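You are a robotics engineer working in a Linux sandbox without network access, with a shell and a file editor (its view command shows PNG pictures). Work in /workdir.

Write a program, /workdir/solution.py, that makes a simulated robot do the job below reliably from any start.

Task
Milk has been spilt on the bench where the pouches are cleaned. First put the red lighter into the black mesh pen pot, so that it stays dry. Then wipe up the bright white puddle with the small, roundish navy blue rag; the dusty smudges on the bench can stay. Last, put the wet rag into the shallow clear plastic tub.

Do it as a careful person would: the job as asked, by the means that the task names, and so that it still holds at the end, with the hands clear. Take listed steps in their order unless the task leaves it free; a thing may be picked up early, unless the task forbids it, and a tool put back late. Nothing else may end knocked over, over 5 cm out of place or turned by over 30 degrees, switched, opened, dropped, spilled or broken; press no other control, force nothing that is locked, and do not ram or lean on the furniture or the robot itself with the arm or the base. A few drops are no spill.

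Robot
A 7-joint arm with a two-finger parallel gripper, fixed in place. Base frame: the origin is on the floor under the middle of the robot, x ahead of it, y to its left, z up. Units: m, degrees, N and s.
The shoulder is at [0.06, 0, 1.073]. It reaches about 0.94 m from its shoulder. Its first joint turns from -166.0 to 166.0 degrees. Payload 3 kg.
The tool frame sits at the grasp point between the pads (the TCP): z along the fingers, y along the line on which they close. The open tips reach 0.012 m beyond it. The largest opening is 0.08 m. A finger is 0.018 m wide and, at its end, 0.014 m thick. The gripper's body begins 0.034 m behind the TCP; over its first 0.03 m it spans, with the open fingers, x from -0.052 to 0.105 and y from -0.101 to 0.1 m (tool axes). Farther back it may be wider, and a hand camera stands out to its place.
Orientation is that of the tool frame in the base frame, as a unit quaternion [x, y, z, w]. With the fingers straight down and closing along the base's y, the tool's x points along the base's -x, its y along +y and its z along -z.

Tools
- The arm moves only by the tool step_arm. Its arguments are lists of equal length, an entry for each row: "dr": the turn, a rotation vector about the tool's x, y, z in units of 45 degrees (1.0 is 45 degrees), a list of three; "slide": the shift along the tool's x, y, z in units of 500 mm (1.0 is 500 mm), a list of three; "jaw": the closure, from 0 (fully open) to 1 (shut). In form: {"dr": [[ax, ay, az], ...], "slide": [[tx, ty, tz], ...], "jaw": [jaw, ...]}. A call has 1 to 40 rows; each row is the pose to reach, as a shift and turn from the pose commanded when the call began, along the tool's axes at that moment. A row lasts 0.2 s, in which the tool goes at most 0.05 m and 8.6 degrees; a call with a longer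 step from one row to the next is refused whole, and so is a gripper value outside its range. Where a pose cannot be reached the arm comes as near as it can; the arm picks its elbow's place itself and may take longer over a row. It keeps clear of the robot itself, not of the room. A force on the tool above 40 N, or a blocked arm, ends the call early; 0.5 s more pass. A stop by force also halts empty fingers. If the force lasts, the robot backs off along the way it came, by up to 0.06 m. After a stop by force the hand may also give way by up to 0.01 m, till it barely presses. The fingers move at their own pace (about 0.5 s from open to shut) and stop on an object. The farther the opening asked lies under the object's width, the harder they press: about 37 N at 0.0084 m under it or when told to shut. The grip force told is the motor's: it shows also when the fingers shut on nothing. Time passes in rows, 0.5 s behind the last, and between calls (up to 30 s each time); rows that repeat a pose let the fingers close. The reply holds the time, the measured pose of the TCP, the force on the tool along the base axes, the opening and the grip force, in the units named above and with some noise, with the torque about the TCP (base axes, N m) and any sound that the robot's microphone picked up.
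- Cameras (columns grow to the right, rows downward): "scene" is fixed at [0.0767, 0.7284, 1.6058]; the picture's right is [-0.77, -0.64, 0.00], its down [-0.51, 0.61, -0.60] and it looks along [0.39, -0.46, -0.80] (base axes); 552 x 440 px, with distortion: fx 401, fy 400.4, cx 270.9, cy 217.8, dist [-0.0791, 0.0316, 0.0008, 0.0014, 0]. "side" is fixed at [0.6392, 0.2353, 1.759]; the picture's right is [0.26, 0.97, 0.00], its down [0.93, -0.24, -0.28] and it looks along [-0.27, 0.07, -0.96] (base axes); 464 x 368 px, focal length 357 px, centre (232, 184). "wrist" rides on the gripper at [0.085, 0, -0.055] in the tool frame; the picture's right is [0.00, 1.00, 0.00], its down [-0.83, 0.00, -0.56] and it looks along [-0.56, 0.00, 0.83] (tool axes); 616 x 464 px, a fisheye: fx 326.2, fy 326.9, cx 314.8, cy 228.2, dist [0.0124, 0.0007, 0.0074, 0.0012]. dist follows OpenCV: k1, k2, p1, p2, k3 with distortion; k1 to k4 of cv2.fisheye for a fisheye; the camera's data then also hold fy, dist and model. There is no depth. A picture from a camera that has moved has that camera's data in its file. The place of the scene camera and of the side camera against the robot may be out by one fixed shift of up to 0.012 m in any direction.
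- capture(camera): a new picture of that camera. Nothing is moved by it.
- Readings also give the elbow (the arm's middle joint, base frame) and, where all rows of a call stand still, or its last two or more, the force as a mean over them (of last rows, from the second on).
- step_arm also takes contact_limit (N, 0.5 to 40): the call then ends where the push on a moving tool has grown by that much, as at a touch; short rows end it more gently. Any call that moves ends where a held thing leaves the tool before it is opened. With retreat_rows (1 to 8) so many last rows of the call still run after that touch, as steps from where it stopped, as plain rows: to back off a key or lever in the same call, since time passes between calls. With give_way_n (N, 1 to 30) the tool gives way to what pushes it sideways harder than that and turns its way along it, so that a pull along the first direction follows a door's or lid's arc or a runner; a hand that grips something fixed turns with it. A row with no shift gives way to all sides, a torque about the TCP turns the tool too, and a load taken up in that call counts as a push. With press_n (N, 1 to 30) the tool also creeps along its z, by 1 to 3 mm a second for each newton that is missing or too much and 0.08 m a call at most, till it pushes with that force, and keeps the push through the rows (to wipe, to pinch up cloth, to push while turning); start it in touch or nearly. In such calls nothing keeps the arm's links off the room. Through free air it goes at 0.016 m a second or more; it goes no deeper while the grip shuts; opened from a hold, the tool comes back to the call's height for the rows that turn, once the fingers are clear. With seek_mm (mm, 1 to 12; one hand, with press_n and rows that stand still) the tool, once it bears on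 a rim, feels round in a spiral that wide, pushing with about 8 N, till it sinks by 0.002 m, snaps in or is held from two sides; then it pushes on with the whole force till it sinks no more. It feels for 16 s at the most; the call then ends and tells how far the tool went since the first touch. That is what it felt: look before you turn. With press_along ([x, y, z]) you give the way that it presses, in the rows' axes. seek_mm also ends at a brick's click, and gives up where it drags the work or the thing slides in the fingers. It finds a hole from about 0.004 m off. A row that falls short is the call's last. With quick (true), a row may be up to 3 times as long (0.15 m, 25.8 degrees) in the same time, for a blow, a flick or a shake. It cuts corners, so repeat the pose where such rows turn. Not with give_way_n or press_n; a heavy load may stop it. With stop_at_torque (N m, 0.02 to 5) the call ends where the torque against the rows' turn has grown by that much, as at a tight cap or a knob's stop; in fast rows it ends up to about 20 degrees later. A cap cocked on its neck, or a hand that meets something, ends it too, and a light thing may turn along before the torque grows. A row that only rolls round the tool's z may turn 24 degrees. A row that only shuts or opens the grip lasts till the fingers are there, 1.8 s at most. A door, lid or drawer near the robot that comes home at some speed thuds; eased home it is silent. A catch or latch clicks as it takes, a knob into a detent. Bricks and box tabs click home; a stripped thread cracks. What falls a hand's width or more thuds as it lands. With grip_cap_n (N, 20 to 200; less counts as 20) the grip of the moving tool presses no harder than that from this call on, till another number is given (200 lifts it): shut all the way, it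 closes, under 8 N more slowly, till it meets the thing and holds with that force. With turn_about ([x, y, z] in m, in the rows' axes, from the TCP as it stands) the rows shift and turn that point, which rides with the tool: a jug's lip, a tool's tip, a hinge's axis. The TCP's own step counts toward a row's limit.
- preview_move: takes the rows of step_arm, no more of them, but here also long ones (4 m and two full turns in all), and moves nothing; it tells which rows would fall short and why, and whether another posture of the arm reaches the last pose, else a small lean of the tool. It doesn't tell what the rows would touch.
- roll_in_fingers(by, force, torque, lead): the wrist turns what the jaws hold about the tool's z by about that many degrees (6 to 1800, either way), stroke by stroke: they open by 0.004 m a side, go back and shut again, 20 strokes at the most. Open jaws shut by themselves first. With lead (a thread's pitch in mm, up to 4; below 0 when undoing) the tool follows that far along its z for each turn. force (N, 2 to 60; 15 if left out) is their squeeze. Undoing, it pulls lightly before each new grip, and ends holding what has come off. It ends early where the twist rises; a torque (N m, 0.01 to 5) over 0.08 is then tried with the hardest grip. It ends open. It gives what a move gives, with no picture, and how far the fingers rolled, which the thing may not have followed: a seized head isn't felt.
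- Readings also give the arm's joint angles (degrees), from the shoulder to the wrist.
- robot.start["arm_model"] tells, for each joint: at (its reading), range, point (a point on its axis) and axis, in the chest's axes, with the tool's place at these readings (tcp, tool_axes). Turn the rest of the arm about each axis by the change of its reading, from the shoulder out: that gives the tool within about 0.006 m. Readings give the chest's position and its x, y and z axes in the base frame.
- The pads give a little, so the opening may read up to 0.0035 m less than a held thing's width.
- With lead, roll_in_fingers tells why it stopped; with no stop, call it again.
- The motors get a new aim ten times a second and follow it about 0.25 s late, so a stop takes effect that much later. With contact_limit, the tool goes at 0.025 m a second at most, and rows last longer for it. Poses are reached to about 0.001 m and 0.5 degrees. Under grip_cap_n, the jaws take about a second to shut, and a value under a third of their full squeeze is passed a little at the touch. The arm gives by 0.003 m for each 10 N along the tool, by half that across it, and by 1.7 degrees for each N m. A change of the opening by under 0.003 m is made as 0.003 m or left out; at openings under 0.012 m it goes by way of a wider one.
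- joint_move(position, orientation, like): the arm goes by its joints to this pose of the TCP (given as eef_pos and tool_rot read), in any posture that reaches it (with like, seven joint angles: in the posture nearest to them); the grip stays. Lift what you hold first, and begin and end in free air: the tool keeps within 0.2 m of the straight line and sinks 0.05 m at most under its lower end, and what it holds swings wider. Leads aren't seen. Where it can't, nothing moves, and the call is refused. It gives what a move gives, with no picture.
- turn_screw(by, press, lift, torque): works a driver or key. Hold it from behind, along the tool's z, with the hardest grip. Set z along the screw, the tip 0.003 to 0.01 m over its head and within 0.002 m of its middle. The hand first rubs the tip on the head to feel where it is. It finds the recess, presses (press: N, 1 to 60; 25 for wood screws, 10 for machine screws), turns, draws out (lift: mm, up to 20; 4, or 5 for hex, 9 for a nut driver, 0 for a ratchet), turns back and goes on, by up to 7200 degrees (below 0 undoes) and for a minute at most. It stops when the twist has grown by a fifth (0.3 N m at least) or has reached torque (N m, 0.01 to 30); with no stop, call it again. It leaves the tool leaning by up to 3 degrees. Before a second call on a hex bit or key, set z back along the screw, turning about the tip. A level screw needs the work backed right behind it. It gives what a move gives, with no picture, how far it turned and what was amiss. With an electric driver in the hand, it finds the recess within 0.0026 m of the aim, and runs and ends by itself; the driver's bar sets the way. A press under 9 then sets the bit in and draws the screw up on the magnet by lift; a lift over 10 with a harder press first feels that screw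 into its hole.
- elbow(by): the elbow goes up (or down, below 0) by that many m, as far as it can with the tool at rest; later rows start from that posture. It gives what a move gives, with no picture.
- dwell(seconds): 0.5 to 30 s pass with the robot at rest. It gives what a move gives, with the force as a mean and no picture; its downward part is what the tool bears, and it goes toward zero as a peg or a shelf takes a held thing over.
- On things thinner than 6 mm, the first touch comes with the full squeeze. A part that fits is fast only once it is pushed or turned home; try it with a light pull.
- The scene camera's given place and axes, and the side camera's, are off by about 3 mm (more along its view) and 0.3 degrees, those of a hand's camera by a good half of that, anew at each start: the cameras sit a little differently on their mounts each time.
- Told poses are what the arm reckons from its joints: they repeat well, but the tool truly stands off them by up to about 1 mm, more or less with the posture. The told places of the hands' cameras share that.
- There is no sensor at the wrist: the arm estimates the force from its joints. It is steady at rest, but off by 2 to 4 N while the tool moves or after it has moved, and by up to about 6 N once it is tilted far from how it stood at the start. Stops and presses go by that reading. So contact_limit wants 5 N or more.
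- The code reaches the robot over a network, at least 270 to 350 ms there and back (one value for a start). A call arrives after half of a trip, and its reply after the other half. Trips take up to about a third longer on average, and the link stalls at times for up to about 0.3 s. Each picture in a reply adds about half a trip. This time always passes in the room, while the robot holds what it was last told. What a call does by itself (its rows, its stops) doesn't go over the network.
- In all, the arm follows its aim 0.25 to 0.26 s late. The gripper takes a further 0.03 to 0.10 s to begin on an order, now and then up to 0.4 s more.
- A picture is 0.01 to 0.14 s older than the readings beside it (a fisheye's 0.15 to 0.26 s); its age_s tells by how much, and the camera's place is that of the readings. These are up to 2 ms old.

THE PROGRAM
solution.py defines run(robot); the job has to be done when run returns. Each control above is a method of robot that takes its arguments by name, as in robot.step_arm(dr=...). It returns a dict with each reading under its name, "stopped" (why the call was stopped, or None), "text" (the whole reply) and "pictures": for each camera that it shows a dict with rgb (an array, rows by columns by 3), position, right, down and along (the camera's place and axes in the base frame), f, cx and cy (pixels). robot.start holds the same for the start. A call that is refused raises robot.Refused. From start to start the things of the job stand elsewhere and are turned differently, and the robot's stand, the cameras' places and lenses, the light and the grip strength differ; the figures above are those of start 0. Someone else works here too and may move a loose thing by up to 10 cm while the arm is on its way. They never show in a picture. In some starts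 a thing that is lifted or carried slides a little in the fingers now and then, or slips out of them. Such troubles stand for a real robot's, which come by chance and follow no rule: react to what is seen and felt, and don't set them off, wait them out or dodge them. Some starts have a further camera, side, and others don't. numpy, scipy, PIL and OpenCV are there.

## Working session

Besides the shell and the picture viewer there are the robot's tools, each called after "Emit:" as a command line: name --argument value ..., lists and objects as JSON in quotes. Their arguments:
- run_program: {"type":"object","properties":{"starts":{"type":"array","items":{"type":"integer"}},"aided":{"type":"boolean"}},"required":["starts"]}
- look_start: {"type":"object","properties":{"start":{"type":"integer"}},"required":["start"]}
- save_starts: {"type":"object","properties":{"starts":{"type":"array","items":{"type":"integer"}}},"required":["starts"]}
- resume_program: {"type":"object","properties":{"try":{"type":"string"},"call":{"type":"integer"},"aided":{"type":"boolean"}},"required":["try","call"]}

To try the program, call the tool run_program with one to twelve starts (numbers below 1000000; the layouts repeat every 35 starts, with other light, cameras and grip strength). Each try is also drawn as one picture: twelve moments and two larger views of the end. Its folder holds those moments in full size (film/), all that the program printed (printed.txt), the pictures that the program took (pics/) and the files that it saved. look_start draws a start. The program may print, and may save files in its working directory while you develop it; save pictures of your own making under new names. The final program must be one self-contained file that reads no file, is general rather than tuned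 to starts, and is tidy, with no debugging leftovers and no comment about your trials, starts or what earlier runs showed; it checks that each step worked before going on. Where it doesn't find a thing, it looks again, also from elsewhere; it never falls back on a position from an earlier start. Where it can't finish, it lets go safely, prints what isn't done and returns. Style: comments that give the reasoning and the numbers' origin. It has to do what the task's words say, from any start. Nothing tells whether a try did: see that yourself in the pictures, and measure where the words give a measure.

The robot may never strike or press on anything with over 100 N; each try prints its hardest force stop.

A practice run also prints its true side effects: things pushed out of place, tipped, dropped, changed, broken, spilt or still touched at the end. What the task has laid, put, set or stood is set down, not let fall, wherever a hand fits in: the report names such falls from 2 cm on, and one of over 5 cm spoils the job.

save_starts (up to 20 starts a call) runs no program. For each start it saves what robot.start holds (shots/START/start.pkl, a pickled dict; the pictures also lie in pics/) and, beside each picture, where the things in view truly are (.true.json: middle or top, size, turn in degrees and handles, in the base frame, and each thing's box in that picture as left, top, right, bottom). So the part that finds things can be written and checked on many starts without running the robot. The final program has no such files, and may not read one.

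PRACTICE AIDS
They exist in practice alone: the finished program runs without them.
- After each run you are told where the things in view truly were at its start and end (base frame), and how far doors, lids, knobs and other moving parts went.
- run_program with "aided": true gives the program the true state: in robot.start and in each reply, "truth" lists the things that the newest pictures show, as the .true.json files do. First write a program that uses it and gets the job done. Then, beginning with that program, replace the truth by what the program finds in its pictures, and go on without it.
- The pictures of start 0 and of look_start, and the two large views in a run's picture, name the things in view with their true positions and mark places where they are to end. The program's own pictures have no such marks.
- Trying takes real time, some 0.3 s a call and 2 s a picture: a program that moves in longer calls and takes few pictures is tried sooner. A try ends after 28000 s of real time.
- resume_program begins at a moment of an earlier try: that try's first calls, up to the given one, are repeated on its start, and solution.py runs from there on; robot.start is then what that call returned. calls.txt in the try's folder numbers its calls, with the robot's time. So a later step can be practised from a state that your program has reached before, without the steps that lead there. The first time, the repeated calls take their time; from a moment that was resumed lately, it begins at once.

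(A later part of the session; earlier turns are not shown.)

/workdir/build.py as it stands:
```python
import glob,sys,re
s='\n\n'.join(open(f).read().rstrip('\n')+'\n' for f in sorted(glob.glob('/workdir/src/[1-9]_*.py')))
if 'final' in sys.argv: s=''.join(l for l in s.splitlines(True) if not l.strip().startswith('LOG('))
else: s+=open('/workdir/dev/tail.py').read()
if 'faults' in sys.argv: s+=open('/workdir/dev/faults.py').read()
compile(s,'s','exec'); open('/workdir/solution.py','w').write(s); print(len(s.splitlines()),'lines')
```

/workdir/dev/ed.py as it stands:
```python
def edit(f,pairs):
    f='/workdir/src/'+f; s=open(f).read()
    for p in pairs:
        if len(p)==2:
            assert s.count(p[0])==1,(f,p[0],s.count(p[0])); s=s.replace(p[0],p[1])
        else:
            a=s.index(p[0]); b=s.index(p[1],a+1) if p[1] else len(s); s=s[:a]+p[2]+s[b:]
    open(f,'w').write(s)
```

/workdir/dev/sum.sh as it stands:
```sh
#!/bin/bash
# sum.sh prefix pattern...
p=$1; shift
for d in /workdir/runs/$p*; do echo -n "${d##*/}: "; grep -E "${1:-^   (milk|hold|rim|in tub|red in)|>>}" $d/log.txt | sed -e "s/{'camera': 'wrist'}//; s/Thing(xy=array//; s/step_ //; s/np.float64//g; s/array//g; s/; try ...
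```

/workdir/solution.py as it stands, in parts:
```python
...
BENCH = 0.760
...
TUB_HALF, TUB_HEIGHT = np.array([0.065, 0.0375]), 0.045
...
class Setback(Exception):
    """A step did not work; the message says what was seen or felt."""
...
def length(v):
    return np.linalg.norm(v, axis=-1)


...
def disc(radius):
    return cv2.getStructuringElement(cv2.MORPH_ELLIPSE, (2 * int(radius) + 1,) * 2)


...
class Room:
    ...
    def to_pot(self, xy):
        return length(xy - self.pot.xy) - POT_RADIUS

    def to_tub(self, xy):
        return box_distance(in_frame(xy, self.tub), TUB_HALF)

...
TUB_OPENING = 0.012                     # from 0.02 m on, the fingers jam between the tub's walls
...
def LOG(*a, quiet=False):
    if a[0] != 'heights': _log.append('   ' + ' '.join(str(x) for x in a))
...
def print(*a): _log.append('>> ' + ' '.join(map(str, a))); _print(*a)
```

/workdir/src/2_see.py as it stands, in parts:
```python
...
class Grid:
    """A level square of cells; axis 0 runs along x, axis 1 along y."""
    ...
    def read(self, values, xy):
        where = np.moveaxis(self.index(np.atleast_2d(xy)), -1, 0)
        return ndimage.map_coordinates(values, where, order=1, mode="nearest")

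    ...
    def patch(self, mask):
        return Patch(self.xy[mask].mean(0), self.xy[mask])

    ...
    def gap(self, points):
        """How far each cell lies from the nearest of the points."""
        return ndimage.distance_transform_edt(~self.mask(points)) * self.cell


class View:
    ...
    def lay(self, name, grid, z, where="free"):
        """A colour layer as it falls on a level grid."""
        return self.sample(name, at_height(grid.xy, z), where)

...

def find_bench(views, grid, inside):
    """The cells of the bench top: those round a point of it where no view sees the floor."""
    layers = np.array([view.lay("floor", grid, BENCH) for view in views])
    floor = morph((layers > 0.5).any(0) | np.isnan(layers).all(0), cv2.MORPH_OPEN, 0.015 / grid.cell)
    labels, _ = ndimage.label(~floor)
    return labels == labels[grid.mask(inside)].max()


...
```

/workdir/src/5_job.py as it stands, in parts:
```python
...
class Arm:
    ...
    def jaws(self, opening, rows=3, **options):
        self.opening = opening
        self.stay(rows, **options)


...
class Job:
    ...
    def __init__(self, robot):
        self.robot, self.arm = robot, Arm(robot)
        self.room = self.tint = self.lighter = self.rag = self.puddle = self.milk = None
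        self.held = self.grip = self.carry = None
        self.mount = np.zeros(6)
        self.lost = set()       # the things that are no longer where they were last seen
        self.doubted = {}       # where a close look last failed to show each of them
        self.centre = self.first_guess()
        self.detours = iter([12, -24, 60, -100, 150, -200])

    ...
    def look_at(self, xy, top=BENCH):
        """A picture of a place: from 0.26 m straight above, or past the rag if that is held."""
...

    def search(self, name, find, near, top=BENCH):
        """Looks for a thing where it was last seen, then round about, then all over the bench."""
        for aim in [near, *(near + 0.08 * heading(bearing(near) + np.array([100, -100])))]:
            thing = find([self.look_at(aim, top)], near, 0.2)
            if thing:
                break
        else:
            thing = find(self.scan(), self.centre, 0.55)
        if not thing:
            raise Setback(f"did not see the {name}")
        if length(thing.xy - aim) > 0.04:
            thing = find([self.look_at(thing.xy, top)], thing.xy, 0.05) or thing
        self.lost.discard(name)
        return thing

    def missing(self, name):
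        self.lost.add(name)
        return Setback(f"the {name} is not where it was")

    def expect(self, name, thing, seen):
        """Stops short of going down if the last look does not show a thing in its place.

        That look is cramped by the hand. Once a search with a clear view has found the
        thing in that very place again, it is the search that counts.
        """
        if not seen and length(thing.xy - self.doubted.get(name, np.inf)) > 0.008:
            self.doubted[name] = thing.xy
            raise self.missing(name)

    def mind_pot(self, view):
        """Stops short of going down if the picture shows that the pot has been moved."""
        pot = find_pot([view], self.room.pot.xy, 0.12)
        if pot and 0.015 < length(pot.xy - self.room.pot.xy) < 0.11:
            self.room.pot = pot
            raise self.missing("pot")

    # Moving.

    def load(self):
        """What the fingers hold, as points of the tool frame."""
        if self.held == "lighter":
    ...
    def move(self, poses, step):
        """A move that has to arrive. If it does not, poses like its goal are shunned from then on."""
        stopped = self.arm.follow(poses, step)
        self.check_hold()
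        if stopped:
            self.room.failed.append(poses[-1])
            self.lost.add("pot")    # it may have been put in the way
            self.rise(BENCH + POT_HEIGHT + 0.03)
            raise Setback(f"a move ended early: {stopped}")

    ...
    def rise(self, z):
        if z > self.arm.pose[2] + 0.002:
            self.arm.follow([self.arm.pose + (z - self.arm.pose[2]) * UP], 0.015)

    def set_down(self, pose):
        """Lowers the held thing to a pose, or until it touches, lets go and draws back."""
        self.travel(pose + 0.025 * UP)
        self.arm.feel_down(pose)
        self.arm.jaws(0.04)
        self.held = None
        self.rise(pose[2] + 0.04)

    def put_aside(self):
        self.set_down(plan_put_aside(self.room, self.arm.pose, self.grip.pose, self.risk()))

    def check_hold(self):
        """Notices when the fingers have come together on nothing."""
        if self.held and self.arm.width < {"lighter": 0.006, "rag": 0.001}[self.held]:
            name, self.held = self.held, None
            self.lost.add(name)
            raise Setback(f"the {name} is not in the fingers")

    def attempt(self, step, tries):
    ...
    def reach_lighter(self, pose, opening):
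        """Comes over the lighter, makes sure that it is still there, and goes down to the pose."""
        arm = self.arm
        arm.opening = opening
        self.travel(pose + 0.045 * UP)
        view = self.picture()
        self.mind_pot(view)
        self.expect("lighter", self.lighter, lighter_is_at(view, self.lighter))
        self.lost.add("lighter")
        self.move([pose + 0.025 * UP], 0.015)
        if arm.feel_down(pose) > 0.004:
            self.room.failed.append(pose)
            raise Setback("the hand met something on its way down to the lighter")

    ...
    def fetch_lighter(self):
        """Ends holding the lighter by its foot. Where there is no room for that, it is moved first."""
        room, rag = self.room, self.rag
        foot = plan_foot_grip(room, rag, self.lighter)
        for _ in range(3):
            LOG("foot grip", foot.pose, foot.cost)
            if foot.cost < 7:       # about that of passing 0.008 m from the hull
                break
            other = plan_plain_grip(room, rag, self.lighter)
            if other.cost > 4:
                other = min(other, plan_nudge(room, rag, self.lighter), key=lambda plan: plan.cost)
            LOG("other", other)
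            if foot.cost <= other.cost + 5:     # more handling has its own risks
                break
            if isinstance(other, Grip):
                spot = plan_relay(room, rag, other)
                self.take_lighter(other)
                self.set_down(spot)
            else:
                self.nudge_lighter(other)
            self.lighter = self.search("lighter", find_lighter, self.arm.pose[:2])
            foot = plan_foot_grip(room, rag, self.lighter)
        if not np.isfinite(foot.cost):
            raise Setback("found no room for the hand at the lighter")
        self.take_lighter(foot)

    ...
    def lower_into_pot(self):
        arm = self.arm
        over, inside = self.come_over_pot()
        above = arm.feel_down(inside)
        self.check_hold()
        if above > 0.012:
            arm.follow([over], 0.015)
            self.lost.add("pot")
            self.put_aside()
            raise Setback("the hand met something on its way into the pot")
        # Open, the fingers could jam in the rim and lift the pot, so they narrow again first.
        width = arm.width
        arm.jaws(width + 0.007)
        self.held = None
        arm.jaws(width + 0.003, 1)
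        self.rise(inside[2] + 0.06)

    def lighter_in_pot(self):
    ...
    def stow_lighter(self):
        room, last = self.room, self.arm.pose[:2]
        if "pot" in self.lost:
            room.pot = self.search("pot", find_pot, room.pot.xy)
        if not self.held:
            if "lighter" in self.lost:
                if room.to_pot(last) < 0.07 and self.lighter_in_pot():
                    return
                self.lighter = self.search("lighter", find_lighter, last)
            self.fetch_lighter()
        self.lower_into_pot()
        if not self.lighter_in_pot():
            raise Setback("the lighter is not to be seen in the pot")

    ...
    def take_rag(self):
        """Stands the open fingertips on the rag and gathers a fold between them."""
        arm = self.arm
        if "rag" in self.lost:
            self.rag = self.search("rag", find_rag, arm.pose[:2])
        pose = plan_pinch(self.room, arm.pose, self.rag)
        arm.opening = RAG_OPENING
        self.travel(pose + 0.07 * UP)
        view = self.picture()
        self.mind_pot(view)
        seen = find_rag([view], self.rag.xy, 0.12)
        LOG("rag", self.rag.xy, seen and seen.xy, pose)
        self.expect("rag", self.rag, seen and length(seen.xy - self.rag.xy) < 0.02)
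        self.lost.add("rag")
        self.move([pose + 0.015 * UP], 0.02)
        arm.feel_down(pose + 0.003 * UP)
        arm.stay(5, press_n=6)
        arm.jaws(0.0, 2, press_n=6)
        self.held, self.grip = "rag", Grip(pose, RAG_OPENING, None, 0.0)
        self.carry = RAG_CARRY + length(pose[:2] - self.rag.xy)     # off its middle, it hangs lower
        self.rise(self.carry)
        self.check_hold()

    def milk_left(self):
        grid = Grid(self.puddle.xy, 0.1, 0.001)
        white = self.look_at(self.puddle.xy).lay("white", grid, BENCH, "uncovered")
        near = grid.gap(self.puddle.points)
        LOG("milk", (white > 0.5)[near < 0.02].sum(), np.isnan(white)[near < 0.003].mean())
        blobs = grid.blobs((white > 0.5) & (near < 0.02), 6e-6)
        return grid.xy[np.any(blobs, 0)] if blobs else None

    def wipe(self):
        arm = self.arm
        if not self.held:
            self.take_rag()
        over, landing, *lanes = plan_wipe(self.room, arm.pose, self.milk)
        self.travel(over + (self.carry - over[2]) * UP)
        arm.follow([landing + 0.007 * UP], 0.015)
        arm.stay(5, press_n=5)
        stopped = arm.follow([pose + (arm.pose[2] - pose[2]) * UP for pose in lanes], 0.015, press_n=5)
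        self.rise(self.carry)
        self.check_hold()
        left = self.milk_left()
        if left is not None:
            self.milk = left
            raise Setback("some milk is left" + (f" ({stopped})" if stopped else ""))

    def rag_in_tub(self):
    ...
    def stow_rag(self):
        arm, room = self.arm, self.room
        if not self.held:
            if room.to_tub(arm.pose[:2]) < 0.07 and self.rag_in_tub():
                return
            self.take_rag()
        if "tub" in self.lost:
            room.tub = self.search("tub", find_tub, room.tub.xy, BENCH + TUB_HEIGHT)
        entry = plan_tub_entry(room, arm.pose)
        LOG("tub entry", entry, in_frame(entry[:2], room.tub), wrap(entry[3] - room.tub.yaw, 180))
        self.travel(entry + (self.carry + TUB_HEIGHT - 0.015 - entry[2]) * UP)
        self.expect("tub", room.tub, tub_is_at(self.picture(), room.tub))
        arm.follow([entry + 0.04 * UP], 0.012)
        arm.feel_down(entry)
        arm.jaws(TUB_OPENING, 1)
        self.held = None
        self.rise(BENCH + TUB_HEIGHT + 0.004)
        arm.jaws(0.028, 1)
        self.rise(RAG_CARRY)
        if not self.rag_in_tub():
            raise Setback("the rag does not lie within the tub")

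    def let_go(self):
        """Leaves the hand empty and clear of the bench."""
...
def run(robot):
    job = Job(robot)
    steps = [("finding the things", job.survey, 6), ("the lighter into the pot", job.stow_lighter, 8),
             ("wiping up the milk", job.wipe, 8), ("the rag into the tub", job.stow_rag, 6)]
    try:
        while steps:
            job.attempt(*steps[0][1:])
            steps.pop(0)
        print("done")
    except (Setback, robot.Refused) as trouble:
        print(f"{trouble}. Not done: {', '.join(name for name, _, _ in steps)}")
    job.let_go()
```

```bash
cd /workdir/dev && cat > e1.py <<'EOF'
from ed import edit
edit('2_see.py',[
('''def find_bench(views, grid, inside):''','''def milk_in(view, grid):
    """The cells in which a close view shows milk.

    Drops are too small to show their colour, but they are at least 0.4 lighter than the
    bench round them, which is twice as much as its own scuffs.
    """
    light, white = (view.lay(name, grid, BENCH, "uncovered") for name in ("light", "white"))
    around = cv2.morphologyEx(np.nan_to_num(light, nan=9), cv2.MORPH_OPEN, disc(0.01 / grid.cell))
    return (white > 0.5) | (light - np.maximum(around, 0) > 0.28)


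def find_bench(views, grid, inside):'''),
])
edit('5_job.py',[
('''        self.lost = set()       # the things that are no longer where they were last seen
''','''        self.passes = 0         # of the rag over the milk
        self.lost = {}          # the things whose places are in doubt, and where to look first
'''),
('''    def search(self, name, find, near, top=BENCH):
        """Looks for a thing where it was last seen, then round about, then all over the bench."""
''','''    def search(self, name, find, top=BENCH):
        """Looks for a lost thing where it last was, then round about, then all over the bench."""
        near = self.lost[name]
'''),
("self.lost.discard(name)","del self.lost[name]"),
('''    def missing(self, name):
        self.lost.add(name)
''','''    def missing(self, name, thing):
        self.lost[name] = thing.xy
'''),
("raise self.missing(name)","raise self.missing(name, thing)"),
('''            self.room.pot = pot
            raise self.missing("pot")
''','''            self.room.pot = pot
            raise self.missing("pot", pot)

    def locate_pot(self):
        if "pot" in self.lost:
            self.room.pot = self.search("pot", find_pot)
'''),
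('''self.lost.add("pot")    # it may''','''self.lost["pot"] = self.room.pot.xy     # it may'''),
('''        self.arm.jaws(0.04)
        self.held = None
        self.rise(pose[2] + 0.04)
''','''        self.release(0.04)
        self.rise(pose[2] + 0.04)
'''),
('''    def set_down(self, pose):''','''    def release(self, opening, rows=3):
        self.arm.jaws(opening, rows)
        self.lost[self.held], self.held = self.arm.pose[:2], None

    def set_down(self, pose):'''),
('''            self.lost.add(name)
            raise Setback(f"the {name} is not in''','''            self.lost[name] = self.arm.pose[:2]
            raise Setback(f"the {name} is not in'''),
('''        self.lost.add("lighter")
''','''        self.lost["lighter"] = self.lighter.xy
'''),
('''self.search("lighter", find_lighter, self.arm.pose[:2])''','''self.search("lighter", find_lighter)'''),
('''            self.lost.add("pot")
            self.put_aside()''','''            self.lost["pot"] = self.room.pot.xy
            self.put_aside()'''),
('''        arm.jaws(width + 0.007)
        self.held = None
''','''        self.release(width + 0.007)
'''),
('''            raise self.missing("pot")
        room.pot, grid''','''            raise self.missing("pot", room.pot)
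        room.pot, grid'''),
('''        room, last = self.room, self.arm.pose[:2]
''','''            self.fetch_lighter()
        self.lower''','''        self.locate_pot()
        if not self.held:
            if "lighter" in self.lost:
                if self.room.to_pot(self.lost["lighter"]) < 0.07 and self.lighter_in_pot():
                    return
                self.lighter = self.search("lighter", find_lighter)
'''),
('''        if "rag" in self.lost:
            self.rag = self.search("rag", find_rag, arm.pose[:2])
''','''        self.locate_pot()
        if "rag" in self.lost:
            self.rag = self.search("rag", find_rag)
'''),
('''        self.lost.add("rag")
''','''        self.lost["rag"] = self.rag.xy
'''),
('''    def milk_left(self):''','''    def wipe(self):''','''    def milk_left(self):
        """The largest remnant and those near it, if any. The rag may have pushed some outwards."""
        room, grid = self.room, Grid(self.puddle.xy, 0.12, 0.001)
        clear = room.grid.read(np.min([room.to_edge, room.to_tall, room.to_small], 0), grid.xy)
        clear = np.min([clear, room.to_pot(grid.xy), room.to_tub(grid.xy)], 0) > 0.015
        milk = milk_in(self.look_at(self.puddle.xy), grid) & clear & (grid.gap(self.puddle.points) < 0.06)
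        LOG("milk", milk.sum())
        # Drops count from 2 mm across. One under 7 mm that outlasts four passes is a mark on the bench.
        blobs = grid.blobs(milk, 4e-6 if self.passes < 4 else 4e-5)
        if not blobs:
            return None
        return grid.xy[np.any(blobs, 0) & (length(grid.xy - grid.patch(blobs[0]).xy) < 0.06)]

'''),
('''        self.rise(self.carry)
        self.check_hold()
        left =''','''        self.passes += 1
        self.rise(self.carry)
        self.check_hold()
        left ='''),
('''            if room.to_tub(arm.pose[:2]) < 0.07 and self.rag_in_tub():''','''            if room.to_tub(self.lost.get("rag", self.rag.xy)) < 0.07 and self.rag_in_tub():'''),
('''self.search("tub", find_tub, room.tub.xy, BENCH + TUB_HEIGHT)''','''self.search("tub", find_tub, BENCH + TUB_HEIGHT)'''),
('''        arm.jaws(TUB_OPENING, 1)
        self.held = None
''','''        self.release(TUB_OPENING, 1)
'''),
('''            self.arm.jaws(0.04)
        self.rise(BENCH + 0.25)''','''            self.release(0.04)
        self.rise(BENCH + 0.25)'''),
('''    try:
        while steps:''',None,'''    try:
        while steps:
            job.attempt(*steps[0][1:])
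            steps.pop(0)
        print("done")
    except Exception as trouble:    # whatever it is, the hand must still let go safely
        print(f"{trouble}. Not done: {', '.join(name for name, _, _ in steps)}")
    job.let_go()
'''),
])
EOF
python e1.py; grep -n "lost" ../src/5_job.py; cd ..; python build.py; awk 'length>110' solution.py | grep -v LOG | wc -l;  awk 'length>100' solution.py | grep -v LOG | wc -l
```

```text
77:        self.lost = {}          # the things whose places are in doubt, and where to look first
152:        """Looks for a lost thing where it last was, then round about, then all over the bench."""
153:        near = self.lost[name]
164:        del self.lost[name]
168:        self.lost[name] = thing.xy
189:        if "pot" in self.lost:
213:            self.lost["pot"] = self.room.pot.xy     # it may have been put in the way
230:        self.lost[self.held], self.held = self.arm.pose[:2], None
246:            self.lost[name] = self.arm.pose[:2]
271:        self.lost["lighter"] = self.lighter.xy
345:            self.lost["pot"] = self.room.pot.xy
368:            if "lighter" in self.lost:
369:                if self.room.to_pot(self.lost["lighter"]) < 0.07 and self.lighter_in_pot():
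383:        if "rag" in self.lost:
393:        self.lost["rag"] = self.rag.xy
445:            if room.to_tub(self.lost.get("rag", self.rag.xy)) < 0.07 and self.rag_in_tub():
448:        if "tub" in self.lost:
1529 lines
20
74
```

Emit:
run_program --starts '[53,54,72,75,77,80,81,83,85,86,87,89]' --aided true

```text
start 53: the program ran to its end; ended at 191 s after 75 calls; force stops 0; side effects: none; picture: runs/018_start53/film.png
truly, at the start (base frame, m): gas lighter middle [0.386, 0.516, 0.766], turned 137.0 degrees; pen pot middle [0.449, 0.398, 0.809], turned 142.0 degrees; navy wiping rag middle [0.595, 0.543, 0.761], its own corners [[0.531, 0.506, 0.761], [0.574, 0.468, 0.761], [0.673, 0.532, 0.761], [0.594, 0.618, 0.761]], 100% lying open; clear plastic tub middle [0.713, 0.322, 0.782], turned 106.0 degrees; lighter key middle [0.416, 0.496, 0.766], slid to -0.0 (shut 0.0, open 0.005); black-lined red pouch middle [0.45, 0.723, 0.828]
truly, at the end (base frame, m): gas lighter middle [0.441, 0.408, 0.804], turned 175.0 degrees; pen pot middle [0.449, 0.398, 0.809], turned 142.0 degrees; navy wiping rag middle [0.715, 0.324, 0.777], its own corners [[0.703, 0.262, 0.787], [0.704, 0.295, 0.765], [0.743, 0.36, 0.816], [0.72, 0.346, 0.765]], 38% lying open; clear plastic tub middle [0.713, 0.322, 0.782], turned 106.0 degrees; deep teal pouch middle [0.789, 0.481, 0.87]; slim red pouch middle [0.884, 0.399, 0.818]; tailor's chalk middle [0.535, 0.465, 0.763], turned 35.0 degrees; slim red pouch middle [0.884, 0.399, 0.779]; shallow teal pouch middle [0.826, 0.555, 0.82]; wooden toggle middle [0.813, 0.106, 0.762], turned -45.0 degrees; slim red pouch middle [0.816, 0.584, 0.778]; small toothbrush for seams middle [0.798, 0.064, 0.764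], turned -45.0 degrees; narrow teal pouch middle [0.778, 0.718, 0.81]
truly, parts that move: lighter key slides from 0 (shut) to 5 (open) mm: -0 at the start, -0 to -0 on the way, -0 at the end; spray trigger turns from 0 (shut) to 20 (open) degrees: -0 at the start, -0 to -0 on the way, -0 at the end
the lighter is not where it was; trying again
done

start 54: the program ran to its end; ended at 175 s after 62 calls; force stops 0; side effects: none; picture: runs/018_start54/film.png
truly, at the start (base frame, m): gas lighter middle [0.314, 0.594, 0.766], turned 175.0 degrees; pen pot middle [0.529, 0.46, 0.809], turned 138.0 degrees; navy wiping rag middle [0.56, 0.649, 0.761], its own corners [[0.496, 0.612, 0.761], [0.539, 0.574, 0.761], [0.638, 0.638, 0.761], [0.559, 0.724, 0.761]], 100% lying open; clear plastic tub middle [0.655, 0.543, 0.782], turned 46.0 degrees
truly, at the end (base frame, m): gas lighter middle [0.529, 0.46, 0.795], turned -148.0 degrees; pen pot middle [0.529, 0.46, 0.809], turned 138.0 degrees; navy wiping rag middle [0.647, 0.537, 0.777], its own corners [[0.625, 0.558, 0.807], [0.591, 0.53, 0.79], [0.67, 0.514, 0.779], [0.698, 0.556, 0.773]], 34% lying open; clear plastic tub middle [0.653, 0.545, 0.782], turned 45.0 degrees; deep teal pouch middle [0.753, 0.587, 0.87]; tailor's chalk middle [0.5, 0.571, 0.763], turned 35.0 degrees; shallow teal pouch middle [0.791, 0.661, 0.82]; slim red pouch middle [0.848, 0.505, 0.818]; slim red pouch middle [0.78, 0.69, 0.778]; slim red pouch middle [0.848, 0.505, 0.779]; narrow teal pouch middle [0.743, 0.824, 0.81]; black-lined red pouch middle [0.415, 0.829, 0.828]
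truly, parts that move: lighter key slides from 0 (shut) to 5 (open) mm: -0 at the start, -0 to -0 on the way, -0 at the end; spray trigger turns from 0 (shut) to 20 (open) degrees: -0 at the start, -0 to -0 on the way, -0 at the end
some milk is left; trying again
done

start 72: the program ran to its end; ended at 198 s after 79 calls; force stops 0; side effects: none; picture: runs/018_start72/film.png
truly, at the start (base frame, m): gas lighter middle [0.383, 0.593, 0.766], turned -74.0 degrees; pen pot middle [0.482, 0.453, 0.809], turned 149.0 degrees; navy wiping rag middle [0.595, 0.614, 0.761], its own corners [[0.531, 0.577, 0.761], [0.574, 0.539, 0.761], [0.673, 0.602, 0.761], [0.594, 0.689, 0.761]], 100% lying open; clear plastic tub middle [0.725, 0.306, 0.782], turned -70.0 degrees
truly, at the end (base frame, m): gas lighter middle [0.473, 0.459, 0.803], turned 180.0 degrees; pen pot middle [0.481, 0.454, 0.809], turned 149.0 degrees; navy wiping rag middle [0.726, 0.304, 0.772], its own corners [[0.761, 0.254, 0.765], [0.766, 0.264, 0.765], [0.699, 0.355, 0.765], [0.713, 0.332, 0.765]], 48% lying open; clear plastic tub middle [0.725, 0.306, 0.782], turned -70.0 degrees; deep teal pouch middle [0.789, 0.552, 0.87]; slim red pouch middle [0.884, 0.47, 0.818]; slim red pouch middle [0.884, 0.47, 0.779]; wooden toggle middle [0.813, 0.177, 0.762], turned -45.0 degrees; small toothbrush for seams middle [0.798, 0.135, 0.764], turned -45.0 degrees; tailor's chalk middle [0.535, 0.535, 0.763], turned 35.0 degrees; shallow teal pouch middle [0.826, 0.626, 0.82]; slim red pouch middle [0.816, 0.655, 0.778]
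truly, parts that move: lighter key slides from 0 (shut) to 5 (open) mm: -0 at the start, -0 to -0 on the way, -0 at the end; spray trigger turns from 0 (shut) to 20 (open) degrees: -0 at the start, -0 to -0 on the way, -0 at the end
the lighter is not in the fingers; trying again
done

start 75: the program ran to its end; ended at 190 s after 69 calls; force stops 0; side effects: none; picture: runs/018_start75/film.png
truly, at the start (base frame, m): gas lighter middle [0.312, 0.661, 0.766], turned 162.0 degrees; pen pot middle [0.397, 0.402, 0.809], turned 46.0 degrees; navy wiping rag middle [0.489, 0.578, 0.761], its own corners [[0.425, 0.542, 0.761], [0.468, 0.504, 0.761], [0.567, 0.567, 0.761], [0.488, 0.654, 0.761]], 100% lying open; clear plastic tub middle [0.607, 0.276, 0.782], turned 101.0 degrees
truly, at the end (base frame, m): gas lighter middle [0.391, 0.405, 0.801], turned 154.0 degrees; pen pot middle [0.397, 0.402, 0.809], turned 46.0 degrees; navy wiping rag middle [0.605, 0.273, 0.773], its own corners [[0.635, 0.219, 0.765], [0.608, 0.231, 0.765], [0.618, 0.329, 0.765], [0.61, 0.285, 0.765]], 38% lying open; clear plastic tub middle [0.607, 0.276, 0.782], turned 101.0 degrees; deep teal pouch middle [0.683, 0.517, 0.87]; slim red pouch middle [0.777, 0.435, 0.818]; slim red pouch middle [0.777, 0.435, 0.779]; wooden toggle middle [0.707, 0.142, 0.762], turned -45.0 degrees; small toothbrush for seams middle [0.692, 0.1, 0.764], turned -45.0 degrees; tailor's chalk middle [0.429, 0.5, 0.763], turned 35.0 degrees; shallow teal pouch middle [0.72, 0.591, 0.82]; slim red pouch middle [0.709, 0.62, 0.778]
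truly, parts that move: lighter key slides from 0 (shut) to 5 (open) mm: -0 at the start, -0 to -0 on the way, -0 at the end; spray trigger turns from 0 (shut) to 20 (open) degrees: -0 at the start, -0 to -0 on the way, -0 at the end
the lighter is not where it was; trying again
some milk is left; trying again
done

start 77: the program ran to its end; ended at 157 s after 56 calls; force stops 0; side effects: none; picture: runs/018_start77/film.png
truly, at the start (base frame, m): gas lighter middle [0.505, 0.568, 0.766], turned -16.0 degrees; pen pot middle [0.689, 0.305, 0.809], turned 138.0 degrees; navy wiping rag middle [0.63, 0.579, 0.761], its own corners [[0.566, 0.542, 0.761], [0.61, 0.504, 0.761], [0.709, 0.567, 0.761], [0.629, 0.654, 0.761]], 100% lying open; clear plastic tub middle [0.761, 0.207, 0.782], turned 46.0 degrees
truly, at the end (base frame, m): gas lighter middle [0.69, 0.305, 0.795], turned 132.0 degrees; pen pot middle [0.689, 0.304, 0.809], turned 137.0 degrees; navy wiping rag middle [0.758, 0.206, 0.778], its own corners [[0.746, 0.143, 0.778], [0.773, 0.171, 0.805], [0.785, 0.247, 0.765], [0.755, 0.248, 0.78]], 36% lying open; clear plastic tub middle [0.761, 0.207, 0.782], turned 46.0 degrees; wooden toggle middle [0.848, 0.142, 0.762], turned -45.0 degrees; small toothbrush for seams middle [0.834, 0.1, 0.764], turned -45.0 degrees; deep teal pouch middle [0.824, 0.517, 0.87]; slim red pouch middle [0.919, 0.435, 0.818]; slim red pouch middle [0.919, 0.435, 0.779]; tailor's chalk middle [0.57, 0.5, 0.763], turned 35.0 degrees; shallow teal pouch middle [0.861, 0.591, 0.82]; tape roll on its spool middle [1.104, 0.077, 0.842], turned 172.0 degrees; slim red pouch middle [0.851, 0.62, 0.778]
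truly, parts that move: lighter key slides from 0 (shut) to 5 (open) mm: -0 at the start, -0 to -0 on the way, -0 at the end; spray trigger turns from 0 (shut) to 20 (open) degrees: -0 at the start, -0 to -0 on the way, -0 at the end
done

start 80: the program ran to its end; ended at 156 s after 62 calls; force stops 0; side effects: none; picture: runs/018_start80/film.png
truly, at the start (base frame, m): gas lighter middle [0.363, 0.517, 0.766], turned 49.0 degrees; pen pot middle [0.537, 0.399, 0.809], turned -162.0 degrees; navy wiping rag middle [0.63, 0.579, 0.761], its own corners [[0.566, 0.542, 0.761], [0.61, 0.504, 0.761], [0.709, 0.567, 0.761], [0.629, 0.654, 0.761]], 100% lying open; clear plastic tub middle [0.714, 0.376, 0.782], turned 18.0 degrees; lighter key middle [0.343, 0.486, 0.766], slid to -0.0 (shut 0.0, open 0.005)
truly, at the end (base frame, m): gas lighter middle [0.548, 0.407, 0.804], turned 82.0 degrees; pen pot middle [0.537, 0.399, 0.809], turned -162.0 degrees; navy wiping rag middle [0.714, 0.382, 0.773], its own corners [[0.65, 0.374, 0.772], [0.665, 0.355, 0.777], [0.772, 0.371, 0.765], [0.753, 0.386, 0.767]], 41% lying open; clear plastic tub middle [0.714, 0.376, 0.782], turned 18.0 degrees; deep teal pouch middle [0.824, 0.517, 0.87]; slim red pouch middle [0.919, 0.435, 0.818]; slim red pouch middle [0.919, 0.435, 0.779]; wooden toggle middle [0.848, 0.142, 0.762], turned -45.0 degrees; tailor's chalk middle [0.57, 0.5, 0.763], turned 35.0 degrees; shallow teal pouch middle [0.861, 0.591, 0.82]; small toothbrush for seams middle [0.834, 0.1, 0.764], turned -45.0 degrees; slim red pouch middle [0.851, 0.62, 0.778]
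truly, parts that move: lighter key slides from 0 (shut) to 5 (open) mm: -0 at the start, -0 to -0 on the way, -0 at the end; spray trigger turns from 0 (shut) to 20 (open) degrees: -0 at the start, -0 to -0 on the way, -0 at the end
the lighter is not where it was; trying again
done

start 81: the program ran to its end; ended at 201 s after 78 calls; force stops 0; side effects: none; picture: runs/018_start81/film.png
truly, at the start (base frame, m): gas lighter middle [0.449, 0.609, 0.766], turned 7.0 degrees; pen pot middle [0.454, 0.451, 0.809], turned -122.0 degrees; navy wiping rag middle [0.595, 0.543, 0.761], its own corners [[0.531, 0.507, 0.761], [0.574, 0.469, 0.761], [0.673, 0.532, 0.761], [0.594, 0.618, 0.761]], 100% lying open; clear plastic tub middle [0.615, 0.316, 0.782], turned 5.0 degrees
truly, at the end (base frame, m): gas lighter middle [0.464, 0.462, 0.804], turned 91.0 degrees; pen pot middle [0.454, 0.451, 0.809], turned -122.0 degrees; navy wiping rag middle [0.618, 0.309, 0.776], its own corners [[0.561, 0.279, 0.789], [0.583, 0.301, 0.765], [0.66, 0.288, 0.765], [0.62, 0.343, 0.765]], 39% lying open; clear plastic tub middle [0.615, 0.316, 0.782], turned 5.0 degrees; deep teal pouch middle [0.789, 0.481, 0.87]; slim red pouch middle [0.883, 0.4, 0.818]; tailor's chalk middle [0.535, 0.465, 0.763], turned 35.0 degrees; lighter key middle [0.47, 0.45, 0.77], slid to -0.0 (shut 0.0, open 0.005); slim red pouch middle [0.884, 0.4, 0.779]; wooden toggle middle [0.813, 0.106, 0.762], turned -45.0 degrees; small toothbrush for seams middle [0.798, 0.065, 0.764], turned -45.0 degrees; shallow teal pouch middle [0.826, 0.556, 0.82]; slim red pouch middle [0.816, 0.585, 0.778]
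truly, parts that move: spray trigger turns from 0 (shut) to 20 (open) degrees: -0 at the start, -0 to -0 on the way, -0 at the end; lighter key slides from 0 (shut) to 5 (open) mm: -0 at the start, -0 to -0 on the way, -0 at the end
done

start 83: the program ran to its end; ended at 174 s after 63 calls; force stops 0; side effects: none; picture: runs/018_start83/film.png
truly, at the start (base frame, m): gas lighter middle [0.278, 0.588, 0.766], turned 42.0 degrees; pen pot middle [0.576, 0.377, 0.809], turned 124.0 degrees; navy wiping rag middle [0.524, 0.614, 0.761], its own corners [[0.46, 0.577, 0.761], [0.503, 0.539, 0.761], [0.603, 0.603, 0.761], [0.523, 0.689, 0.761]], 100% lying open; clear plastic tub middle [0.797, 0.24, 0.782], turned -53.0 degrees
truly, at the end (base frame, m): gas lighter middle [0.582, 0.371, 0.804], turned 96.0 degrees; pen pot middle [0.576, 0.377, 0.809], turned 124.0 degrees; navy wiping rag middle [0.8, 0.238, 0.773], its own corners [[0.832, 0.19, 0.765], [0.819, 0.215, 0.765], [0.774, 0.3, 0.798], [0.787, 0.24, 0.765]], 41% lying open; clear plastic tub middle [0.797, 0.24, 0.782], turned -53.0 degrees; wooden toggle middle [0.742, 0.177, 0.762], turned -45.0 degrees; slim red pouch middle [0.813, 0.47, 0.818]; small toothbrush for seams middle [0.728, 0.135, 0.764], turned -45.0 degrees; slim red pouch middle [0.813, 0.47, 0.779]; deep teal pouch middle [0.718, 0.552, 0.87]; tape roll on its spool middle [0.998, 0.112, 0.842], turned 172.0 degrees; tape dispenser middle [1.022, 0.097, 0.805], turned -45.0 degrees; teal plastic cup middle [1.027, 0.061, 0.831], turned -45.0 degrees; shallow teal pouch middle [0.755, 0.626, 0.82]; yellow-lined red pouch middle [1.104, 0.414, 0.772]; slim red pouch middle [0.745, 0.655, 0.778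]
truly, parts that move: lighter key slides from 0 (shut) to 5 (open) mm: -0 at the start, -0 to -0 on the way, -0 at the end; spray trigger turns from 0 (shut) to 20 (open) degrees: -0 at the start, -0 to -0 on the way, -0 at the end
some milk is left; trying again
done

start 85: the program ran to its end; ended at 153 s after 55 calls; force stops 0; side effects: none; picture: runs/018_start85/film.png
truly, at the start (base frame, m): gas lighter middle [0.475, 0.632, 0.766], turned -128.0 degrees; pen pot middle [0.562, 0.329, 0.809], turned -136.0 degrees; navy wiping rag middle [0.595, 0.614, 0.761], its own corners [[0.531, 0.577, 0.761], [0.574, 0.539, 0.761], [0.673, 0.603, 0.761], [0.594, 0.689, 0.761]], 100% lying open; clear plastic tub middle [0.735, 0.321, 0.782], turned -82.0 degrees; tailor's chalk middle [0.535, 0.536, 0.763], turned 35.0 degrees
truly, at the end (base frame, m): gas lighter middle [0.549, 0.326, 0.804], turned -153.0 degrees; pen pot middle [0.562, 0.329, 0.809], turned -136.0 degrees; navy wiping rag middle [0.734, 0.322, 0.77], its own corners [[0.723, 0.258, 0.765], [0.75, 0.269, 0.778], [0.738, 0.38, 0.774], [0.726, 0.343, 0.765]], 45% lying open; clear plastic tub middle [0.735, 0.321, 0.782], turned -82.0 degrees; deep teal pouch middle [0.789, 0.552, 0.87]; slim red pouch middle [0.883, 0.47, 0.818]; slim red pouch middle [0.883, 0.47, 0.779]; wooden toggle middle [0.813, 0.177, 0.762], turned -45.0 degrees; shallow teal pouch middle [0.826, 0.626, 0.82]; small toothbrush for seams middle [0.798, 0.135, 0.764], turned -45.0 degrees; tailor's chalk middle [0.535, 0.536, 0.763], turned 35.0 degrees; slim red pouch middle [0.815, 0.655, 0.778]
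truly, parts that move: lighter key slides from 0 (shut) to 5 (open) mm: -0 at the start, -0 to -0 on the way, -0 at the end; spray trigger turns from 0 (shut) to 20 (open) degrees: -0 at the start, -0 to -0 on the way, -0 at the end
done

start 86: the program ran to its end; ended at 183 s after 69 calls; force stops 0; side effects: none; picture: runs/018_start86/film.png
truly, at the start (base frame, m): gas lighter middle [0.396, 0.651, 0.766], turned 53.0 degrees; pen pot middle [0.509, 0.403, 0.809], turned -16.0 degrees; navy wiping rag middle [0.56, 0.579, 0.761], its own corners [[0.495, 0.542, 0.761], [0.539, 0.504, 0.761], [0.638, 0.567, 0.761], [0.559, 0.654, 0.761]], 100% lying open; clear plastic tub middle [0.699, 0.369, 0.782], turned 136.0 degrees; tailor's chalk middle [0.5, 0.5, 0.763], turned 35.0 degrees
truly, at the end (base frame, m): gas lighter middle [0.502, 0.406, 0.801], turned 158.0 degrees; pen pot middle [0.509, 0.403, 0.809], turned -16.0 degrees; navy wiping rag middle [0.693, 0.376, 0.777], its own corners [[0.68, 0.334, 0.8], [0.701, 0.315, 0.778], [0.725, 0.384, 0.807], [0.667, 0.426, 0.767]], 37% lying open; clear plastic tub middle [0.694, 0.367, 0.782], turned 138.0 degrees; deep teal pouch middle [0.753, 0.517, 0.87]; slim red pouch middle [0.848, 0.435, 0.818]; slim red pouch middle [0.848, 0.435, 0.779]; tailor's chalk middle [0.5, 0.5, 0.763], turned 35.0 degrees; shallow teal pouch middle [0.79, 0.591, 0.82]; wooden toggle middle [0.778, 0.142, 0.762], turned -45.0 degrees; slim red pouch middle [0.78, 0.62, 0.778]; small toothbrush for seams middle [0.763, 0.1, 0.764], turned -45.0 degrees; narrow teal pouch middle [0.742, 0.753, 0.81]
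truly, parts that move: lighter key slides from 0 (shut) to 5 (open) mm: -0 at the start, -0 to -0 on the way, -0 at the end; spray trigger turns from 0 (shut) to 20 (open) degrees: -0 at the start, -0 to -0 on the way, -0 at the end
done

start 87: the program ran to its end; ended at 183 s after 73 calls; force stops 0; side effects: none; picture: runs/018_start87/film.png
truly, at the start (base frame, m): gas lighter middle [0.39, 0.496, 0.766], turned -172.0 degrees; pen pot middle [0.461, 0.332, 0.809], turned -129.0 degrees; navy wiping rag middle [0.56, 0.508, 0.761], its own corners [[0.496, 0.471, 0.761], [0.539, 0.433, 0.761], [0.638, 0.496, 0.761], [0.559, 0.583, 0.761]], 100% lying open; clear plastic tub middle [0.646, 0.322, 0.782], turned -44.0 degrees; lighter key middle [0.425, 0.507, 0.766], slid to -0.0 (shut 0.0, open 0.005); black-lined red pouch middle [0.415, 0.688, 0.828]
truly, at the end (base frame, m): gas lighter middle [0.461, 0.332, 0.795], turned 158.0 degrees; pen pot middle [0.461, 0.332, 0.809], turned -129.0 degrees; navy wiping rag middle [0.652, 0.324, 0.776], its own corners [[0.586, 0.348, 0.781], [0.612, 0.309, 0.77], [0.708, 0.299, 0.772], [0.676, 0.339, 0.778]], 35% lying open; clear plastic tub middle [0.646, 0.322, 0.782], turned -44.0 degrees; deep teal pouch middle [0.753, 0.446, 0.87]; slim red pouch middle [0.848, 0.364, 0.818]; slim red pouch middle [0.848, 0.364, 0.779]; tailor's chalk middle [0.5, 0.429, 0.763], turned 35.0 degrees; shallow teal pouch middle [0.791, 0.52, 0.82]; wooden toggle middle [0.778, 0.071, 0.762], turned -45.0 degrees; small toothbrush for seams middle [0.763, 0.029, 0.764], turned -45.0 degrees; slim red pouch middle [0.78, 0.549, 0.778]
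truly, parts that move: lighter key slides from 0 (shut) to 5 (open) mm: -0 at the start, -0 to -0 on the way, -0 at the end; spray trigger turns from 0 (shut) to 20 (open) degrees: -0 at the start, -0 to -0 on the way, -0 at the end
the lighter is not in the fingers; trying again
some milk is left; trying again
done

start 89: the program ran to its end; ended at 150 s after 55 calls; force stops 0; side effects: none; picture: runs/018_start89/film.png
truly, at the start (base frame, m): gas lighter middle [0.314, 0.594, 0.766], turned 175.0 degrees; pen pot middle [0.529, 0.46, 0.809], turned 138.0 degrees; navy wiping rag middle [0.56, 0.649, 0.761], its own corners [[0.496, 0.612, 0.761], [0.539, 0.574, 0.761], [0.638, 0.638, 0.761], [0.559, 0.724, 0.761]], 100% lying open; clear plastic tub middle [0.655, 0.543, 0.782], turned 46.0 degrees
truly, at the end (base frame, m): gas lighter middle [0.516, 0.463, 0.804], turned 178.0 degrees; pen pot middle [0.529, 0.46, 0.809], turned 138.0 degrees; navy wiping rag middle [0.661, 0.552, 0.776], its own corners [[0.597, 0.538, 0.776], [0.6, 0.541, 0.77], [0.693, 0.539, 0.779], [0.707, 0.58, 0.784]], 36% lying open; clear plastic tub middle [0.653, 0.547, 0.782], turned 45.0 degrees; deep teal pouch middle [0.753, 0.587, 0.87]; tailor's chalk middle [0.5, 0.571, 0.763], turned 35.0 degrees; shallow teal pouch middle [0.791, 0.661, 0.82]; slim red pouch middle [0.848, 0.505, 0.818]; slim red pouch middle [0.78, 0.69, 0.778]; slim red pouch middle [0.848, 0.505, 0.779]; narrow teal pouch middle [0.743, 0.824, 0.81]; black-lined red pouch middle [0.415, 0.829, 0.828]
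truly, parts that move: lighter key slides from 0 (shut) to 5 (open) mm: -0 at the start, -0 to -0 on the way, -0 at the end; spray trigger turns from 0 (shut) to 20 (open) degrees: -0 at the start, -0 to -0 on the way, -0 at the end
done
```

```bash
cd /workdir && dev/sum.sh 018 '^   (milk|in tub|red in|hold|rim)|>>'
```

```text
018_start53: >> the lighter is not where it was; rim [0.001 0. ] 0.617; hold [ 0.030 -0.000 0.779 0. 34.76 0. ] 0.952; red in pot 711; milk 0; in tub ((1.0), (0.001));>> done;
018_start54:  rim [ 0. -0.001] 0.747; hold [ 0.029 -0.000 0.775 0. 39.248 0. ] 0.968; red in pot 826; milk 232;>> some milk is left; milk 0; in tub ((1.0), (-0.004));>> done;
018_start72: >> the lighter is not in the fingers; rim [0.001 0. ] 0.513; hold [ 0.029 -0.000 0.778 0. 35.696 0. ] 0.944; red in pot 720; milk 0; in tub ((1.0), (-0.008));>> done;
018_start75: >> the lighter is not where it was; rim [0. 0.] 0.704; hold [ 0.030 0.001 0.778 0. 37.611 0. ] 0.958; red in pot 770; milk 195;>> some milk is left; milk 0; in tub ((1.0), (-0.011));>> done;
018_start77:  rim [-0.002 0.001] 0.811; hold [ 0.030 -0.000 0.779 0. 24.684 0. ] 0.884; red in pot 848; milk 0; in tub ((1.0), (0.000));>> done;
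018_start80: >> the lighter is not where it was; rim [ 0. -0.001] 0.675; hold [ 0.029 0.000 0.780 0. 30.752 0. ] 0.696; red in pot 680; milk 0; in tub ((1.0), (-0.007));>> done;
018_start81:  rim [0. 0.] 0.629; hold [ 0.032 -0.001 0.776 0. 43.952 0. ] 0.790; red in pot 653; milk 0; in tub ((1.0), (-0.009));>> done;
018_start83:  rim [-0.001 0.001] 0.760; hold [ 0.029 -0.000 0.777 0. 20.729 0. ] 0.947; red in pot 397; milk 49;>> some milk is left; milk 0; in tub ((1.0), (-0.007));>> done;
018_start85:  rim [ 0.001 -0.001] 0.582; hold [ 0.029 0. 0.781 0. 35.696 0. ] 0.964; red in pot 664; milk 0; in tub ((1.0), (-0.011));>> done;
018_start86:  rim [0. 0.] 0.627; hold [ 0.030 -0.000 0.777 0. 36.737 0. ] 0.951; red in pot 770; milk 0; in tub ((1.0), (-0.000));>> done;
018_start87: >> the lighter is not in the fingers; rim [-0.001 0. ] 0.682; hold [ 0.032 -0.001 0.779 0. 33.104 0. ] 0.956; red in pot 831; milk 71;>> some milk is left; milk 0; in tub ((1.0), (-0.006));>> done;
018_start89:  rim [0. 0.] 0.744; hold [ 0.033 -0.000 0.780 0. 42.233 0. ] 0.971; red in pot 666; milk 0; in tub ((1.0), (-0.005));>> done;
```

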